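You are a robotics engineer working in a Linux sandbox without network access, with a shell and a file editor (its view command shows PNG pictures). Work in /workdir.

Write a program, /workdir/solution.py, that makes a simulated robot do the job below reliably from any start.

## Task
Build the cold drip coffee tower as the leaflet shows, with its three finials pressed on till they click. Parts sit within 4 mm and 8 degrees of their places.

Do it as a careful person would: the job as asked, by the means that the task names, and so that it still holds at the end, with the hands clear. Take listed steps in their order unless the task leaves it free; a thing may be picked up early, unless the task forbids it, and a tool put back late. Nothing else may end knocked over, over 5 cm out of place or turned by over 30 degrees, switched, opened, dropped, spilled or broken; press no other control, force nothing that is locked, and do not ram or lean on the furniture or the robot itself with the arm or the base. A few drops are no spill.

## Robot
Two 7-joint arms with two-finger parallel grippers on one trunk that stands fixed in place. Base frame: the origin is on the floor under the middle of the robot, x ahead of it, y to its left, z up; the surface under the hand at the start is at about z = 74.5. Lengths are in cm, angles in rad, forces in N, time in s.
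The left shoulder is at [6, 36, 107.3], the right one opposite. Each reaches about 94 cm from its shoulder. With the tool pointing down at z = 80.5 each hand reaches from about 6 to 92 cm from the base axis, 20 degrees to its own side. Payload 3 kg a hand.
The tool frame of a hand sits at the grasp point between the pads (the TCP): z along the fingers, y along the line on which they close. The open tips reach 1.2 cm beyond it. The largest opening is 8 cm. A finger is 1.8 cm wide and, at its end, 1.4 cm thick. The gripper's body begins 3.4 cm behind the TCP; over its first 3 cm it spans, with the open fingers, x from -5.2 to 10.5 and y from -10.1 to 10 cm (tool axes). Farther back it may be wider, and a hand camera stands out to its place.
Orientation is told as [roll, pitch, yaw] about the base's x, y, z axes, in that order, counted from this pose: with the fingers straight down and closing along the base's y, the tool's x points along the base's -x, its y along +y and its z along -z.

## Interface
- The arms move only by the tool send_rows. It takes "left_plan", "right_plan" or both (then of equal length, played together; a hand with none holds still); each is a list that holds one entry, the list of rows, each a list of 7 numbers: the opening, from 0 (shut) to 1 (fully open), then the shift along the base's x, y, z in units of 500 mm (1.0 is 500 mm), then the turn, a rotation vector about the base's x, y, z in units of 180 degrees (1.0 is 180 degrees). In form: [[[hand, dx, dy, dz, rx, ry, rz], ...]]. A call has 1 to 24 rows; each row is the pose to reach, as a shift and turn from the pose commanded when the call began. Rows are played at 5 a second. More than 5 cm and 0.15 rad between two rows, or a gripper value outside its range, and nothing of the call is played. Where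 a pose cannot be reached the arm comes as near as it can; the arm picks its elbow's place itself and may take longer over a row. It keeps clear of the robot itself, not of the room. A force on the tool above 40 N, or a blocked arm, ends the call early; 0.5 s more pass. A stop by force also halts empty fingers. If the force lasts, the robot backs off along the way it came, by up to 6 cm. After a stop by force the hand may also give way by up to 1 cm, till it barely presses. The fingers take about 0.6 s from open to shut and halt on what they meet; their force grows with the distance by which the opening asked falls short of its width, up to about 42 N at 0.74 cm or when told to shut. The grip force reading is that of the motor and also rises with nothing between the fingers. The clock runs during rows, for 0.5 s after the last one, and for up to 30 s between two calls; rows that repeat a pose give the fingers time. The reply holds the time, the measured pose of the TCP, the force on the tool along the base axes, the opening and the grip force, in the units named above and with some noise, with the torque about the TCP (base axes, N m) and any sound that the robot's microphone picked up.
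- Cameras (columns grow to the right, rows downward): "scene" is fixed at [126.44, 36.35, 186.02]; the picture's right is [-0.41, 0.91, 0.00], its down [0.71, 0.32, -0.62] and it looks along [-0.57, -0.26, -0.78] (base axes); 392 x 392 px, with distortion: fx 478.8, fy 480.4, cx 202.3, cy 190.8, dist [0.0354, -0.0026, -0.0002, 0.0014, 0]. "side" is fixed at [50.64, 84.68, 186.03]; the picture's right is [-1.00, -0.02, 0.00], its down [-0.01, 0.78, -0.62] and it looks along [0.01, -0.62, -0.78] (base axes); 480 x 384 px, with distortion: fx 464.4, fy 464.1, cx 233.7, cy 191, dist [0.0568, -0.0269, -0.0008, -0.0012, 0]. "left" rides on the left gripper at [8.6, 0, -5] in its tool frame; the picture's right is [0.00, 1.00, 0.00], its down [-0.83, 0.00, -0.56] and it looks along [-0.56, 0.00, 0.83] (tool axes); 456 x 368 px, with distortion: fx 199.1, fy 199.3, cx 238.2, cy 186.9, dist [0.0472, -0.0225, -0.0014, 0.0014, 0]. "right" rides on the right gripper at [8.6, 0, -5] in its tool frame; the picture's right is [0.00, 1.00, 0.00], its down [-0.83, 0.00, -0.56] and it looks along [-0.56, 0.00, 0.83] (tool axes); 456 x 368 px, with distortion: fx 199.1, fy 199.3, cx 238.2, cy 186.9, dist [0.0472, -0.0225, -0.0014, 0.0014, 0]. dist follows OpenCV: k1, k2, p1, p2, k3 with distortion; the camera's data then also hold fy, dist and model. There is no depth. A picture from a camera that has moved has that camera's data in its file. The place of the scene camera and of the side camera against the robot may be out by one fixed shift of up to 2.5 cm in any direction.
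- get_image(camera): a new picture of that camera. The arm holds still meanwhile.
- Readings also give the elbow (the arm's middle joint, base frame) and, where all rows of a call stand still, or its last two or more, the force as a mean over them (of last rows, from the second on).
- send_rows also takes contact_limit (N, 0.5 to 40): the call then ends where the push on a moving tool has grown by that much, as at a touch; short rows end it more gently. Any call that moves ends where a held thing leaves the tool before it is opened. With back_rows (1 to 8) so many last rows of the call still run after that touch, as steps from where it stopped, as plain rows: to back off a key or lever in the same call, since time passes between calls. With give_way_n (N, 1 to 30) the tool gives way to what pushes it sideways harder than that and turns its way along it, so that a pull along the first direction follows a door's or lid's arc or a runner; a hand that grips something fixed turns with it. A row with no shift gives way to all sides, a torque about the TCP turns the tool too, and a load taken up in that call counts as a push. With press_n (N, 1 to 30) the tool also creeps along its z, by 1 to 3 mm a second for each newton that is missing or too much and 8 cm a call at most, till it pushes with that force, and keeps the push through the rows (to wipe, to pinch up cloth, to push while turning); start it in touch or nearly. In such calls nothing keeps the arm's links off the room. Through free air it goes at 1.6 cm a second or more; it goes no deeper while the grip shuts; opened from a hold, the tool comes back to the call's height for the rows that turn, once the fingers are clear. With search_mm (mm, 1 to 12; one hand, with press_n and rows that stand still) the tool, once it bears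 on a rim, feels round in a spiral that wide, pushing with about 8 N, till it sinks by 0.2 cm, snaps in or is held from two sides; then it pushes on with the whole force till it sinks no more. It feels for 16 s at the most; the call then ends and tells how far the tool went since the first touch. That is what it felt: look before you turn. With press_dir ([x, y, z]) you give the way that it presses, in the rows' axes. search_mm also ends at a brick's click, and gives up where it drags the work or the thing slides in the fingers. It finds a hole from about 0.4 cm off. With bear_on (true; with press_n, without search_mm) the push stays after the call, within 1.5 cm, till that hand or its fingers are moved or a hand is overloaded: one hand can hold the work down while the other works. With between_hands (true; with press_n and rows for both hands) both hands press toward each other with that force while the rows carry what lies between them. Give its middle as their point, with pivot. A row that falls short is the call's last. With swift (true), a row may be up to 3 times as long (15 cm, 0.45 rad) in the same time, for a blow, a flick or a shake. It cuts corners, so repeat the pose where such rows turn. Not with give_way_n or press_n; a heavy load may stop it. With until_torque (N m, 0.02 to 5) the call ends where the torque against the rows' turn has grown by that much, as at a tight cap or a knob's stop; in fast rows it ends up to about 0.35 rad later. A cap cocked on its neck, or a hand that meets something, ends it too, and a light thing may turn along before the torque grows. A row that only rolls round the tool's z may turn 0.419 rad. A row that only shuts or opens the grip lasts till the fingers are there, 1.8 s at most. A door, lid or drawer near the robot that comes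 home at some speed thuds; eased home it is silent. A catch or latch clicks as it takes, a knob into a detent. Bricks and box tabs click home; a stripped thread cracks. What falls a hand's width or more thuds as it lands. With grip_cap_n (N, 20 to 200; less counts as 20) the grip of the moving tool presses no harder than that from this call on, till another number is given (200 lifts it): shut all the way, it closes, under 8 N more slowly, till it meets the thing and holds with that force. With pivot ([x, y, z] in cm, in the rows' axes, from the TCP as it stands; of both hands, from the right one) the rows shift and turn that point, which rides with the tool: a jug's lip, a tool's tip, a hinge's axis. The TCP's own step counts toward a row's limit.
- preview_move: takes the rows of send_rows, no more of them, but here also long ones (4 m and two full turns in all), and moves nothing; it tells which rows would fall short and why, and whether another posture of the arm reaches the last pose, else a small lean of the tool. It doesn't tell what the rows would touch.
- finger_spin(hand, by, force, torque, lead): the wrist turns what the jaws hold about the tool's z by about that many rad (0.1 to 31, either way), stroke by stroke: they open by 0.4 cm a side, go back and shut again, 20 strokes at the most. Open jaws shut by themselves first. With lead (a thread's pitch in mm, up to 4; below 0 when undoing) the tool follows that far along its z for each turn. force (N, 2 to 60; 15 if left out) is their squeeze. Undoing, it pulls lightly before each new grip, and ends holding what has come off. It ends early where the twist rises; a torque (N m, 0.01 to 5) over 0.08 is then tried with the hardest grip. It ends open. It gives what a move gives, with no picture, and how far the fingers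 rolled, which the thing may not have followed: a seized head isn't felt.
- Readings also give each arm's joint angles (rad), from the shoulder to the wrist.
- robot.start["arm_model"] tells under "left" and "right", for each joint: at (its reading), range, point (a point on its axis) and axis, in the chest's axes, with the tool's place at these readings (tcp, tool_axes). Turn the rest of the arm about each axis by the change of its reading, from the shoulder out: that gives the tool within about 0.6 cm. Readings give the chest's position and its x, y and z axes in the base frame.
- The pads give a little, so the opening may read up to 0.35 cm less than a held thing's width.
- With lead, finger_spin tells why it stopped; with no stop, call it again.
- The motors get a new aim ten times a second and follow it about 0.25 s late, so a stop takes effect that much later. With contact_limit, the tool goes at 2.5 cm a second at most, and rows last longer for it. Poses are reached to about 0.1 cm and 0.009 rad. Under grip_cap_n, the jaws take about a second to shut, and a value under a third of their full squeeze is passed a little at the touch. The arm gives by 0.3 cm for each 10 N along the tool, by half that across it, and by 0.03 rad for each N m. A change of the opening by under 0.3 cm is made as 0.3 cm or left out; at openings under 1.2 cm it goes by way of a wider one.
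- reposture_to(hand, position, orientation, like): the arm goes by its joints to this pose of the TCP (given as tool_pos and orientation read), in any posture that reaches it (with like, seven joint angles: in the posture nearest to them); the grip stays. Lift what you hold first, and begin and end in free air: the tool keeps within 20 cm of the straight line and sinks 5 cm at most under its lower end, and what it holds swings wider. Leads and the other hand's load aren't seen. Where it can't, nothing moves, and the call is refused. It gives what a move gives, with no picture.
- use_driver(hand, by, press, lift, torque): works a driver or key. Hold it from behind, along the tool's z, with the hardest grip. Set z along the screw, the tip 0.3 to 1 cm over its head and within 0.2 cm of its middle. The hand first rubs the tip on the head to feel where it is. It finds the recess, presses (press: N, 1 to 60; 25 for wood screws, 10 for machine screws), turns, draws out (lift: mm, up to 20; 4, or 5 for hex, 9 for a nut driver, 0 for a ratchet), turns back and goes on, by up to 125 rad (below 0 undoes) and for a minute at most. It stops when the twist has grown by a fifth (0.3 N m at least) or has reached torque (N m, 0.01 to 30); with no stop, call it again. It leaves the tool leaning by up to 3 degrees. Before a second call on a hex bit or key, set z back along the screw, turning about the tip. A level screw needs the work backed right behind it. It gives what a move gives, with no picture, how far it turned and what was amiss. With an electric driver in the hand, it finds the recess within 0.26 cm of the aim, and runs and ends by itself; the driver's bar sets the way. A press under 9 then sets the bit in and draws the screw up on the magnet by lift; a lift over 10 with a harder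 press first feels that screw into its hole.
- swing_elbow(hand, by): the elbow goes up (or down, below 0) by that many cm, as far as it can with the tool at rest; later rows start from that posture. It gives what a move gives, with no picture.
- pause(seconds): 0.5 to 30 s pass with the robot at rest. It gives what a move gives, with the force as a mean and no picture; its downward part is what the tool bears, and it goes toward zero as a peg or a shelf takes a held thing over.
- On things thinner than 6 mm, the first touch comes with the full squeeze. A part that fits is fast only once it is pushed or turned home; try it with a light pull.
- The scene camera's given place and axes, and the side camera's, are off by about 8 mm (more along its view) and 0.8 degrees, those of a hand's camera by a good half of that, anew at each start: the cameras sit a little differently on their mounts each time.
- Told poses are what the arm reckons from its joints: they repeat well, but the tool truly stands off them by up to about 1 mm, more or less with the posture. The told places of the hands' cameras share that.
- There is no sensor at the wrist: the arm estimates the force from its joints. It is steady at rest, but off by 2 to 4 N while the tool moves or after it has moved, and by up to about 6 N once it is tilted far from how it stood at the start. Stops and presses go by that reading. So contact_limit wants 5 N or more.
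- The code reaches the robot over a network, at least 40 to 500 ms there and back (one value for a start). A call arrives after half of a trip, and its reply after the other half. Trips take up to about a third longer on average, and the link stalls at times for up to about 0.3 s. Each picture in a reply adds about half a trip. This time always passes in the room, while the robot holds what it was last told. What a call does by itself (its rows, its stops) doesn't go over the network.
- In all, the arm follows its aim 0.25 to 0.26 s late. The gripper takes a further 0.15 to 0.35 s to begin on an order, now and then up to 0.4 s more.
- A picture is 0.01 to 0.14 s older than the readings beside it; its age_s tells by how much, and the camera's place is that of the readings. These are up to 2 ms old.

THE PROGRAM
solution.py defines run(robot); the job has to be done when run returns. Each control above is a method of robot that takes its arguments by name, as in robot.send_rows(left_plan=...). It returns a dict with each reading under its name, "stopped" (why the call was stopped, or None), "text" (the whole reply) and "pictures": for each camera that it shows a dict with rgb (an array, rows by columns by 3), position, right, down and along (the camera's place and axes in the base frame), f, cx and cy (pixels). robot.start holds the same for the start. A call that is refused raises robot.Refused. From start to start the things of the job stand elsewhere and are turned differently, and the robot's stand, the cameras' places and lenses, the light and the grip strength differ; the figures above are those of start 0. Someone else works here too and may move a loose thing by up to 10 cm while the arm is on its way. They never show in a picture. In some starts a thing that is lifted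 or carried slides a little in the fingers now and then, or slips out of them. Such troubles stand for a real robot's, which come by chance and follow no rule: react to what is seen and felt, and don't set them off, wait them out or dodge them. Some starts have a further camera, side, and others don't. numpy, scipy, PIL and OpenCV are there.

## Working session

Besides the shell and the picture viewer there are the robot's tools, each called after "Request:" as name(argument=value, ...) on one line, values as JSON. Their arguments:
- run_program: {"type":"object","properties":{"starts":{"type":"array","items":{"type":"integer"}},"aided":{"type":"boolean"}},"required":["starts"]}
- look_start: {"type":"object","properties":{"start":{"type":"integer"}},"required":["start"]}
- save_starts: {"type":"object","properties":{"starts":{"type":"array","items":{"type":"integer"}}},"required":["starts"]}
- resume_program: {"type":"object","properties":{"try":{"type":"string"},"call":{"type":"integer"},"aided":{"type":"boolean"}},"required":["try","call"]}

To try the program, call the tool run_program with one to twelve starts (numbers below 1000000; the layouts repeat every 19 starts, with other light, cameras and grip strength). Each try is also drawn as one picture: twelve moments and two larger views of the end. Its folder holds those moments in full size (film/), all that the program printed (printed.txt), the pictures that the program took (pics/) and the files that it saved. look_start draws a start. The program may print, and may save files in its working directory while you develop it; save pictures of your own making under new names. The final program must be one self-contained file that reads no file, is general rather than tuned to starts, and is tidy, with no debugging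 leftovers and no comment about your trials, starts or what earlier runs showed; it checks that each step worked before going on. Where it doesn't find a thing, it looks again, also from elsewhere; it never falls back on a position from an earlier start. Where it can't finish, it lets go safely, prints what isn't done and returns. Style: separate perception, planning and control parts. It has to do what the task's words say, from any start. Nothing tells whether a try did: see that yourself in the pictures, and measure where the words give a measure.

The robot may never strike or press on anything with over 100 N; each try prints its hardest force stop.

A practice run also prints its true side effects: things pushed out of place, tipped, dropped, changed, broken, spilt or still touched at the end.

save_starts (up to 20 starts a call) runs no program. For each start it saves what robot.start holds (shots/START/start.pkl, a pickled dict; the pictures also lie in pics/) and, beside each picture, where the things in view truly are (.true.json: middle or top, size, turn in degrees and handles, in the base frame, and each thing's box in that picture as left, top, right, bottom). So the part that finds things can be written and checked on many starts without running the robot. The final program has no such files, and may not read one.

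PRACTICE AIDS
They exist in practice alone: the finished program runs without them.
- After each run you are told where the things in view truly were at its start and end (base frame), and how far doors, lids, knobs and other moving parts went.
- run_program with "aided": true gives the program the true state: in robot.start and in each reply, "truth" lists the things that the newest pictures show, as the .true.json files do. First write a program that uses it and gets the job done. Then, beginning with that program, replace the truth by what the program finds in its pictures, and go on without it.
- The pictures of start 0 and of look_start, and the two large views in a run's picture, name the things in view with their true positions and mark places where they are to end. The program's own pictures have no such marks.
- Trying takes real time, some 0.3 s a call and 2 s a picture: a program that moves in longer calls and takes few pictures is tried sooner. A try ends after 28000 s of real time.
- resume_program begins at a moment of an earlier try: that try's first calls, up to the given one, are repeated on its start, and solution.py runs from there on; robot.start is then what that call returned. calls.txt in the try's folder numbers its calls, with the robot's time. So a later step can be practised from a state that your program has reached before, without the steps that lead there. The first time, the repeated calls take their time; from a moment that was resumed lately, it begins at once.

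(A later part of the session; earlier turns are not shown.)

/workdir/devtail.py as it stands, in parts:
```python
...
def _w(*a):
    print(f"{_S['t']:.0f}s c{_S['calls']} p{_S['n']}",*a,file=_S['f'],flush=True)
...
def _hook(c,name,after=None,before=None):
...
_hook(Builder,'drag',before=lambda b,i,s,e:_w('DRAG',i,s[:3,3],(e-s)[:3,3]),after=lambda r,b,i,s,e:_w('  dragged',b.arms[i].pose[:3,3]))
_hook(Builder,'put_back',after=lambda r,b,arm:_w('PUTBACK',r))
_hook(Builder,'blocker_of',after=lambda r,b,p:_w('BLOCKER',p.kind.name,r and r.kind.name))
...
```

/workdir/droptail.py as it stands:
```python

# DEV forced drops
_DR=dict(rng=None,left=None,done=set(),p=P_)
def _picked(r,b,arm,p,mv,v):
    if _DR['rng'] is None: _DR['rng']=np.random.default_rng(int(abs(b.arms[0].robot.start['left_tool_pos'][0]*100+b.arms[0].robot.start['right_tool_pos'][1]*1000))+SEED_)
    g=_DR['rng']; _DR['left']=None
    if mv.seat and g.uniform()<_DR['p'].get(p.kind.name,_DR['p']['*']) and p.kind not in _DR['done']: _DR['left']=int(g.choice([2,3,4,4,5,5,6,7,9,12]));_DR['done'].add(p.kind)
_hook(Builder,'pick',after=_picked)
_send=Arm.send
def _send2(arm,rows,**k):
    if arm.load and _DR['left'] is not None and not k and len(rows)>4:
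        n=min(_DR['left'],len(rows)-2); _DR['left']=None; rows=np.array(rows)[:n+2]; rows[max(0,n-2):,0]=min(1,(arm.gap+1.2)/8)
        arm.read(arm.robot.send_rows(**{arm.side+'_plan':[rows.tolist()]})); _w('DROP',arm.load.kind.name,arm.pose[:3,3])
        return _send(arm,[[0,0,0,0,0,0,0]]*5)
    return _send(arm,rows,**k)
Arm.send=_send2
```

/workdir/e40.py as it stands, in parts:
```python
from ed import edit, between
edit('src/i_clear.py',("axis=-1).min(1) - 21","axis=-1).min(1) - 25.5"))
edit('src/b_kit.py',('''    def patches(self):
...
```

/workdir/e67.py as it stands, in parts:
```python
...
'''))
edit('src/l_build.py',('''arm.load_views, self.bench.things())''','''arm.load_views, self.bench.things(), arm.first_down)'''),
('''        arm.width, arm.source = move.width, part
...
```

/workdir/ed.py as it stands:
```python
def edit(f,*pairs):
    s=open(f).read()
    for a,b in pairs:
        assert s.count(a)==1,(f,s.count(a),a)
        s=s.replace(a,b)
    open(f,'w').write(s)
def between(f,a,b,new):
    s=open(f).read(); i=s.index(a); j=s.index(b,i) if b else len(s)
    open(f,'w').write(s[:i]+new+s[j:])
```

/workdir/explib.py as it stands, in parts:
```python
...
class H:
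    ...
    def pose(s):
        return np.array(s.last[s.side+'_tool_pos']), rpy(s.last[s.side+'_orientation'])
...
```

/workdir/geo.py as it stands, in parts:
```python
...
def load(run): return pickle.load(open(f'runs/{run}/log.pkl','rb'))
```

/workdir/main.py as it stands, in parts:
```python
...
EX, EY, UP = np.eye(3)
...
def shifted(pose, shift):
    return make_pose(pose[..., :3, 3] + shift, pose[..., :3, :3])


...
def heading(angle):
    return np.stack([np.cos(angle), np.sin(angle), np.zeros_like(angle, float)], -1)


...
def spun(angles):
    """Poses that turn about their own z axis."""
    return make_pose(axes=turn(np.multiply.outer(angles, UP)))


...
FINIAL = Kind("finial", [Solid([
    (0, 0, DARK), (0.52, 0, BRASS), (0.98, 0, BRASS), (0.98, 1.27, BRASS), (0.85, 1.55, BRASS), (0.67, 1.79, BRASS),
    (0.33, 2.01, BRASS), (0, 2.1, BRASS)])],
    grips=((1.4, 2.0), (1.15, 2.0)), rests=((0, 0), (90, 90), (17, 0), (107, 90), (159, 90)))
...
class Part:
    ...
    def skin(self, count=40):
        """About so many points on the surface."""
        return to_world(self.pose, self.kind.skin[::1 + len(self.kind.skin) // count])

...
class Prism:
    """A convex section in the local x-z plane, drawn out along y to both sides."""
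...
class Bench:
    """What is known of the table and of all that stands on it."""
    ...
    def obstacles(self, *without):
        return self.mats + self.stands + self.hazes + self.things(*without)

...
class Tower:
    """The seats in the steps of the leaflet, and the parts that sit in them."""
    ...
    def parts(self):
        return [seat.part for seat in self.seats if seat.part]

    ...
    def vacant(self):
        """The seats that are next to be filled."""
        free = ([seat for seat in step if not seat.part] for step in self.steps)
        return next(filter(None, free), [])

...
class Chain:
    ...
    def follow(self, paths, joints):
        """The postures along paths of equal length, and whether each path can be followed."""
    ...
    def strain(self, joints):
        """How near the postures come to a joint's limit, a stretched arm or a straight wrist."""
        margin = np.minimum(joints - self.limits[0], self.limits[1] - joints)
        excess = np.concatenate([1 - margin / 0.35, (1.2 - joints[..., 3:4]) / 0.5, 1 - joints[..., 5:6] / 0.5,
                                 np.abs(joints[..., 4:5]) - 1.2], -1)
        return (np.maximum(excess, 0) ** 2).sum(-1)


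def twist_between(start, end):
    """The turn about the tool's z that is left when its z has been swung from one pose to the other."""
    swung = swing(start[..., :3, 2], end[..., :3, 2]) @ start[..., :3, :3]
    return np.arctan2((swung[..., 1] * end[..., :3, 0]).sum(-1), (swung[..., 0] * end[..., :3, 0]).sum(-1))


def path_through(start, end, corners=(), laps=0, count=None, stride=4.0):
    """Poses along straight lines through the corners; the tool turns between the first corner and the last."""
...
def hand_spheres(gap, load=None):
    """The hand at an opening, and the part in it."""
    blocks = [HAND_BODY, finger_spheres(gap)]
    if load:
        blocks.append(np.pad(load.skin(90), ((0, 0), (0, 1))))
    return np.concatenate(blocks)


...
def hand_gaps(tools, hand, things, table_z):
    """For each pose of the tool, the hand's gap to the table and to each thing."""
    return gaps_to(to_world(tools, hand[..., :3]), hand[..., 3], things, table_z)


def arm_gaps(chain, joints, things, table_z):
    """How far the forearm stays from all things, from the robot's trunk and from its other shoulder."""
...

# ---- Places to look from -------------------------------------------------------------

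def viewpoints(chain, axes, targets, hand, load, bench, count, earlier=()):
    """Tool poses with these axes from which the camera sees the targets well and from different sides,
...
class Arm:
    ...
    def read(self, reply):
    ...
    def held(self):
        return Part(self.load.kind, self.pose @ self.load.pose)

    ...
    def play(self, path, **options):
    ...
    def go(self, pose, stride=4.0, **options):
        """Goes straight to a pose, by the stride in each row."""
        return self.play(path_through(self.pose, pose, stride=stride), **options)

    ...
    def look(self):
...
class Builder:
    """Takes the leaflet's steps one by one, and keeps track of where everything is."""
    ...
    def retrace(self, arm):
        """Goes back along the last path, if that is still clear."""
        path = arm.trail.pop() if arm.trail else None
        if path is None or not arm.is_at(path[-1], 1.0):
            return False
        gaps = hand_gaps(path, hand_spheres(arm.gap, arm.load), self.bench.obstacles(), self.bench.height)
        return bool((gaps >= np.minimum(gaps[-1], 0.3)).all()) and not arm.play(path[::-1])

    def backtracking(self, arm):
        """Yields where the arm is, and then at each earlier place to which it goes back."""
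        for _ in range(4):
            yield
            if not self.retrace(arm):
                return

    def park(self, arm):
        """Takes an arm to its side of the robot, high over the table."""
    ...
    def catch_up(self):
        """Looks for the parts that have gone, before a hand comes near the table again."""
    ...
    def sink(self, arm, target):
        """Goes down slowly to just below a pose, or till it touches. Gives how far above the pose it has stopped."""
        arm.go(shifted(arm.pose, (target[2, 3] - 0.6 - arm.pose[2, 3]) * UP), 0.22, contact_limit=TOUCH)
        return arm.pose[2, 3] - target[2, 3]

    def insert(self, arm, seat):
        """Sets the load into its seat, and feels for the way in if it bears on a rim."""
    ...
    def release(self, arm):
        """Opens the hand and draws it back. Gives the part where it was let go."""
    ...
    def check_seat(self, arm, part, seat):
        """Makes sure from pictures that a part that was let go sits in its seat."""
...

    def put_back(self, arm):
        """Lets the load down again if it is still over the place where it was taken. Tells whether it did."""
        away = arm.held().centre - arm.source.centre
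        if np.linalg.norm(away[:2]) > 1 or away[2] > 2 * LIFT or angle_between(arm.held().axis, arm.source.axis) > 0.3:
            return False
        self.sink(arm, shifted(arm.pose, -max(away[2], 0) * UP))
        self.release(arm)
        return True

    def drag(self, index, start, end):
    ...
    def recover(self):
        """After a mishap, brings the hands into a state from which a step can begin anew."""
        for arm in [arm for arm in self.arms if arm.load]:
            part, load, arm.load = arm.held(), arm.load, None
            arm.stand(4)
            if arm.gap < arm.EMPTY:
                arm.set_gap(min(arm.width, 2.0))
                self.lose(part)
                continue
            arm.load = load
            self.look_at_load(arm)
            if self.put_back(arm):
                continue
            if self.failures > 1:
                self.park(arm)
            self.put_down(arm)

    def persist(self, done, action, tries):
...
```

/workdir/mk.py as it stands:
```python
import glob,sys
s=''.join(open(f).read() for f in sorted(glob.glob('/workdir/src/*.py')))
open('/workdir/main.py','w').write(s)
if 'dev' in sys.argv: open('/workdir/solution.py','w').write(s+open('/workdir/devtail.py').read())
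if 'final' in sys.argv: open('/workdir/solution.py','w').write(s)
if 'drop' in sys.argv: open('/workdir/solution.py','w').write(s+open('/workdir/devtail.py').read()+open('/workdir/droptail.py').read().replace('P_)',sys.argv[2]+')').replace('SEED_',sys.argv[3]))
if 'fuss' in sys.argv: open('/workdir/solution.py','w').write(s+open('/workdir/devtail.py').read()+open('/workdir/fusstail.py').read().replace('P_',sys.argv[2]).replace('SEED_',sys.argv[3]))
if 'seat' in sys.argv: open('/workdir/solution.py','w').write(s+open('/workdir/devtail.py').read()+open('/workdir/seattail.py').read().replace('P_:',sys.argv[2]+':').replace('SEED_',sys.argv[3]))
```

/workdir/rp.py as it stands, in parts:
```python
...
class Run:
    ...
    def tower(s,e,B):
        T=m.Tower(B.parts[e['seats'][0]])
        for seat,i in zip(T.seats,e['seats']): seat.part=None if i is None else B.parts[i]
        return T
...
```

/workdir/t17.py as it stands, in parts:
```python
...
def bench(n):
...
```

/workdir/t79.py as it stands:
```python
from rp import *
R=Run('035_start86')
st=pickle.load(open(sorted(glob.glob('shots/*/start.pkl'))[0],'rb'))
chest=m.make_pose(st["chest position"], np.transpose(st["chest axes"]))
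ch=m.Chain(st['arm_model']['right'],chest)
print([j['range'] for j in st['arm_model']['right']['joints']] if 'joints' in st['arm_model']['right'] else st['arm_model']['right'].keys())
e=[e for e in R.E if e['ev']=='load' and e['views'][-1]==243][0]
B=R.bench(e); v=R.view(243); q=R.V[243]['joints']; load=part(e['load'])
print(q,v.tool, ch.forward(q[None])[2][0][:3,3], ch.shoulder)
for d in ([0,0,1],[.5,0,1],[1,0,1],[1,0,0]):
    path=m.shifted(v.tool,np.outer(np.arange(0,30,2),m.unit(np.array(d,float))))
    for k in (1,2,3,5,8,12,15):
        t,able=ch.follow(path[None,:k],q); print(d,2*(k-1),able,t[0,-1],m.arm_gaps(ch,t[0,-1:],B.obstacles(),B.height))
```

```bash
cd /workdir && python - <<'E'
from ed import edit
edit('src/i_clear.py',
('''

# ---- Places to look from''','''

def escapes(chain, joints, start, hand, things, table_z):
    """Short clear paths up and aside that ease an arm which is near a joint's limit, the best first."""
    shifts = 6 * UP + np.r_[[0 * UP], 6 * heading(np.arange(8) * np.pi / 4)]
    ends = (shifted(start, shifts)[:, None] @ spun(np.array([0, -0.5, 0.5]))).reshape(-1, 4, 4)
    paths = np.array([path_through(start, end, count=8) for end in ends])
    tracks = chain.follow(paths, joints)[0]
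    reliefs = chain.strain(joints) - chain.strain(tracks[:, -1])
    least = np.minimum(hand_gaps(start[None], hand, things, table_z), 0.4) - 0.1
    for k in np.argsort(-reliefs)[:(reliefs > 0.2).sum()]:
        clear = (hand_gaps(paths[k], hand, things, table_z) > least).all()
        if clear and arm_gaps(chain, tracks[k], things, table_z).min() > 0:
            yield paths[k]


# ---- Places to look from'''))
edit('src/l_build.py',
('''    def backtracking(self, arm):
        """Yields where the arm is, and then at each earlier place to which it goes back."""
        for _ in range(4):
            yield
            if not self.retrace(arm):
                return
''','''    def ease(self, arm):
        """Takes a cramped arm a little way towards an easier posture."""
        hand = hand_spheres(arm.gap, arm.load)
        paths = escapes(arm.chain, arm.joints, arm.pose, hand, self.bench.obstacles(), self.bench.height)
        path = next(filter(arm.can_follow, itertools.islice(paths, 8)), None)
        return path is not None and not arm.play(path)

    def backtracking(self, arm):
        """Yields where the arm is, and then at each earlier or easier place to which it goes."""
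        for _ in range(4):
            yield
            if not (self.retrace(arm) or self.ease(arm)):
                return
'''))
edit('devtail.py',("_hook(Builder,'put_back',","_hook(Builder,'ease',after=lambda r,b,arm:_w('EASE',r,arm.pose[:3,3],arm.joints))\n_hook(Builder,'put_back',"))
edit('mk.py',("if 'seat' in sys.argv","if 'resume' in sys.argv: open('/workdir/solution.py','w').write(s+open('/workdir/devtail.py').read()+open('/workdir/resumetail.py').read().replace('RUN_',sys.argv[2]).replace('VIEW_',sys.argv[3]))\nif 'seat' in sys.argv"))
E
cat > resumetail.py <<'E'

# DEV: restore the state of an earlier try
def _restore(b):
    L=_p.load(open('/workdir/runs/RUN_/log.pkl','rb')); V=[l for l in L if l['ev']=='view']
    i=next(k for k,l in enumerate(L) if l is V[VIEW_]); e=next(l for l in L[i:] if 'parts' in l)
    P=lambda p: p and Part(globals()[p[0]],p[1].copy(),p[2])
    E0=next(l for l in L if l['ev']=='survey')
    B=Bench(e['height'],e['outline']); B.mats=[Prism(*x) for x in e['mats']]; B.parts=[P(p) for p in e['parts']]
    B.fixtures=[P(x) if isinstance(x[0],str) else Prism(*x) for x in e['fix']]; B.bare=E0['bare']; b.bench=B
    b.tower=Tower(B.parts[e['seats'][0]])
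    for s,k in zip(b.tower.seats,e['seats']): s.part=None if k is None else B.parts[k]; s.pressed=k is not None and s.kind is FINIAL
    for arm in b.arms: arm.mount=[v for v in V if v['side']==arm.side][-1]['mount']; arm.opening=arm.gap/8
    arm=b.active=b.arms[V[VIEW_]['side']=='right']; arm.load=P(V[VIEW_]['load'])
    if arm.load:
        arm.opening=0.; arm.width=arm.gap; arm.look(); arm.source=Part(arm.load.kind,shifted(arm.held().pose,np.array([1.5,0,-4.8])))
        seat=b.tower.vacant()[0]
        b.insert(arm,seat); b.check_seat(arm,b.release(arm),seat)
Builder.survey=_restore
_lk=Builder.lacking
E
python mk.py resume 035_start86 243; awk 'length>120' main.py; cat >> t79.py <<'E'
for p in list(m.escapes(ch,q,v.tool,m.hand_spheres(v.gap,load),B.obstacles(),B.height))[:8]: print(p[-1][:3,3]-v.tool[:3,3],m.twist_between(v.tool,p[-1]))
E
OMP_NUM_THREADS=1 python t79.py | tail -8; sed -n 913,921p runs/035_start86/calls.txt
```

```text
[4.24 4.24 6.  ] 0.4999126310914208
[6. 0. 6.] 0.4999126310914208
[0. 6. 6.] 0.4999126310914208
[ 4.24 -4.24  6.  ] 0.4999126310914208
[-4.24  4.24  6.  ] 0.4999126310914208
[0. 0. 6.] 0.4999126310914208
[-6.  0.  6.] 0.4999126310914208
[-4.24 -4.24  6.  ] 0.4999126310914208
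913 1311.0 s send_rows
914 1311.2 s get_image
915 1313.5 s send_rows
916 1314.5 s send_rows
917 1316.3 s send_rows
918 1323.6 s send_rows
919 1323.7 s get_image
920 1325.5 s send_rows
921 1325.6 s get_image
```

Request:
resume_program(try="035_start86", call=918, aided=true)

```text
start 86: the program ran to its end; ended at 1361 s after 24 calls; force stops 0; side effects: none; picture: runs/036_start86/film.png
truly, at the start (base frame, cm): drip tower base middle [45.7, -1.3, 76.3], turned -104.0 degrees; drip carafe middle [49.8, 16.6, 79.3], turned 157.0 degrees; short tower post middle [58.7, 27.2, 81.8], turned -93.0 degrees; long tower post middle [58.0, -18.0, 82.4], turned -90.0 degrees; short tower post middle [58.4, 22.7, 81.8], turned -93.0 degrees; long tower post middle [58.0, -22.5, 82.4], turned -90.0 degrees; short tower post middle [58.2, 18.2, 81.8], turned -93.0 degrees; long tower post middle [58.0, -27.0, 82.4], turned -90.0 degrees; tower deck middle [42.6, 35.3, 77.1], turned -93.0 degrees; tower deck middle [41.5, -34.2, 77.1], turned -90.0 degrees; grounds glass middle [59.7, 32.8, 79.9], turned -87.0 degrees; filter stone middle [37.7, 18.4, 79.1], turned 167.0 degrees; water flask middle [72.1, -41.8, 77.5], turned 73.0 degrees; flask lid middle [49.5, -20.5, 77.0], turned -90.0 degrees; finial middle [47.5, -13.1, 75.5], turned 19.0 degrees; finial middle [39.3, -20.6, 76.5], turned -90.0 degrees
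truly, at the end (base frame, cm): drip tower base middle [45.7, -1.3, 76.3], turned -104.0 degrees; drip carafe middle [45.7, -1.3, 80.5], turned 124.0 degrees; short tower post middle [41.3, -5.7, 83.0], turned -143.0 degrees; long tower post middle [41.3, -5.7, 94.9], turned -81.0 degrees; short tower post middle [51.7, -2.8, 83.0], turned -17.0 degrees; long tower post middle [51.8, -2.8, 94.9], turned -77.0 degrees; short tower post middle [44.0, 4.7, 83.0], turned -91.0 degrees; long tower post middle [44.0, 4.8, 94.9], turned -41.0 degrees; tower deck middle [45.7, -1.3, 100.6], turned -104.0 degrees; tower deck middle [45.7, -1.3, 87.6], turned 16.0 degrees; grounds glass middle [45.7, -1.4, 89.8], turned -84.0 degrees; filter stone middle [45.7, -1.3, 92.0], turned 171.0 degrees; water flask middle [72.1, -41.8, 77.5], turned 73.0 degrees; flask lid middle [49.5, -20.5, 77.0], turned -90.0 degrees; finial middle [51.8, -2.8, 102.1], turned -107.0 degrees; finial middle [41.3, -5.7, 102.1], turned -90.0 degrees
Giving up: the finial slipped out of the right hand
Not done: finial, flask, lid.
```

```bash
cd /workdir && cut -c1-220 runs/036_start86/dev.txt | awk '!/NOWAY/ || c++<4'; tail -30 runs/036_start86/calls.txt
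```

```text
0s c1 p1 NOWAY right [ 29.56 -24.89  80.82] [ 39.13   8.11 104.73] [ 0.8  -0.54 -0.26] [ 0.23 -0.04  0.23  3.   -0.44  0.41 -3.48]
0s c1 p1 NOWAY right [ 29.56 -24.89  80.82] [ 44.73  11.73 100.84] [ 0.8  -0.54 -0.26] [ 0.23 -0.04  0.23  3.   -0.44  0.41 -3.48]
0s c1 p1 NOWAY right [ 29.56 -24.89  80.82] [ 43.31   5.28 105.94] [ 0.8  -0.54 -0.26] [ 0.23 -0.04  0.23  3.   -0.44  0.41 -3.48]
0s c1 p1 NOWAY right [ 29.56 -24.89  80.82] [ 43.44   5.41 105.94] [ 0.63 -0.73 -0.26] [ 0.23 -0.04  0.23  3.   -0.44  0.41 -3.48]
0s c1 p1 RETRACE False
1332s c3 p1     send_rows stopped in row 6 (right hand): the held thing left the tool; the commanded pose is now the [] [32.26, -22.2, 84.67] [-1.9, -0.6, 1.8] 0.0
1332s c3 p1 MISHAP the finial slipped out of the right hand
1347s c12 p2   elbow [-0.24 -0.98  0.84  2.63  0.68  1.36  0.14] [ 0.2  -0.72  0.5   2.66  0.35  1.16  0.44] [ 0.03 -0.02 -0.02]
1355s c21 p5 search_near finial ['[ 51.78  -2.72 102.18] err[-0.02  0.08  0.08] t0.0/0 s0.84', '[ 41.27  -5.69 102.17] err[-0.03  0.01  0.07] t0.0/0 s0.77', '[ 27.81 -18.13  75.47] err[-13.49 -12.43 -26.63] t85.3/0 s0.80
1357s c22 p5   elbow [ 0.24 -0.63  0.6   2.95  0.48  0.8   0.39] [ 0.41 -0.58  0.4   2.96  0.31  0.76  0.52] [0.02 0.01 0.01]
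1361s c24 p5 END cpu 10
913 1311.0 s send_rows
914 1311.2 s get_image
915 1313.5 s send_rows
916 1314.5 s send_rows
917 1316.3 s send_rows
918 1323.6 s send_rows
919 1323.7 s get_image
920 1330.5 s preview_move
921 1332.0 s send_rows
922 1333.4 s send_rows
923 1334.7 s send_rows
924 1334.8 s preview_move
925 1336.5 s send_rows
926 1336.9 s preview_move
927 1342.3 s send_rows
928 1345.7 s send_rows
929 1345.8 s get_image
930 1347.3 s swing_elbow
931 1347.4 s preview_move
932 1349.6 s send_rows
933 1349.7 s get_image
934 1349.9 s preview_move
935 1352.1 s send_rows
936 1352.2 s get_image
937 1352.4 s preview_move
938 1354.8 s send_rows
939 1354.9 s get_image
940 1357.1 s swing_elbow
941 1357.3 s preview_move
942 1361.1 s send_rows
```

```bash
cd /workdir && python - <<'E'
from ed import edit
edit('resumetail.py',("        b.insert(arm,seat); b.check_seat(arm,b.release(arm),seat)\n","""        try: b.insert(arm,seat); b.check_seat(arm,b.release(arm),seat)
        except Mishap: b.failures=1; b.recover(); b.catch_up()
"""))
E
python mk.py resume 035_start86 243
```

```text
(no output)
```

Request:
resume_program(try="035_start86", call=918, aided=true)

```text
start 86: the program ran to its end; ended at 1581 s after 155 calls; force stops 0; side effects: none; picture: runs/037_start86/film.png
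truly, at the start (base frame, cm): drip tower base middle [45.7, -1.3, 76.3], turned -104.0 degrees; drip carafe middle [49.8, 16.6, 79.3], turned 157.0 degrees; short tower post middle [58.7, 27.2, 81.8], turned -93.0 degrees; long tower post middle [58.0, -18.0, 82.4], turned -90.0 degrees; short tower post middle [58.4, 22.7, 81.8], turned -93.0 degrees; long tower post middle [58.0, -22.5, 82.4], turned -90.0 degrees; short tower post middle [58.2, 18.2, 81.8], turned -93.0 degrees; long tower post middle [58.0, -27.0, 82.4], turned -90.0 degrees; tower deck middle [42.6, 35.3, 77.1], turned -93.0 degrees; tower deck middle [41.5, -34.2, 77.1], turned -90.0 degrees; grounds glass middle [59.7, 32.8, 79.9], turned -87.0 degrees; filter stone middle [37.7, 18.4, 79.1], turned 167.0 degrees; water flask middle [72.1, -41.8, 77.5], turned 73.0 degrees; flask lid middle [49.5, -20.5, 77.0], turned -90.0 degrees; finial middle [47.5, -13.1, 75.5], turned 19.0 degrees; finial middle [39.3, -20.6, 76.5], turned -90.0 degrees
truly, at the end (base frame, cm): drip tower base middle [45.7, -1.3, 76.3], turned -104.0 degrees; drip carafe middle [45.7, -1.3, 80.5], turned 124.0 degrees; short tower post middle [41.3, -5.7, 83.0], turned -143.0 degrees; long tower post middle [41.3, -5.7, 94.9], turned -81.0 degrees; short tower post middle [51.7, -2.8, 83.0], turned -17.0 degrees; long tower post middle [51.8, -2.8, 94.9], turned -77.0 degrees; long tower post middle [44.0, 4.8, 94.9], turned -41.0 degrees; tower deck middle [45.7, -1.3, 100.6], turned -104.0 degrees; tower deck middle [45.7, -1.3, 87.6], turned 16.0 degrees; grounds glass middle [45.7, -1.4, 89.8], turned -84.0 degrees; filter stone middle [45.7, -1.3, 92.0], turned 171.0 degrees; water flask middle [45.8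, -1.3, 102.9], turned 58.0 degrees; flask lid middle [45.7, -1.2, 109.5], turned -86.0 degrees; finial middle [51.8, -2.8, 102.1], turned -107.0 degrees; finial middle [41.3, -5.7, 102.1], turned -90.0 degrees; finial middle [44.0, 4.8, 102.1], turned -84.0 degrees
The tower is built.
```

```bash
cd /workdir && python - <<'E'
from ed import edit
edit('src/l_build.py',
('''    def put_back(self, arm):''','''    def let_down(self, arm, depth):
        """Lowers the load straight down till it bears, and lets go."""
        self.sink(arm, shifted(arm.pose, -max(depth, 0) * UP))
        self.release(arm)

    def put_back(self, arm):'''),
('''        self.sink(arm, shifted(arm.pose, -max(away[2], 0) * UP))
        self.release(arm)
        return True
''','''        self.let_down(arm, away[2])
        return True
'''),
('''            try:
                self.park(arm)
''','''            try:
                if arm.load:
                    self.let_down(arm, arm.held().skin(200)[:, 2].min() - self.bench.height)
                self.park(arm)
'''))
E
python mk.py final; python unused.py; awk 'length>120' main.py; python -c "import solution" && md5sum solution.py && wc -l solution.py; rm -rf src_034; cp -r src src_038
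```

```text
def run
def __post_init__
d35668f083f91d4e738c241373aab708  solution.py
2892 solution.py
```

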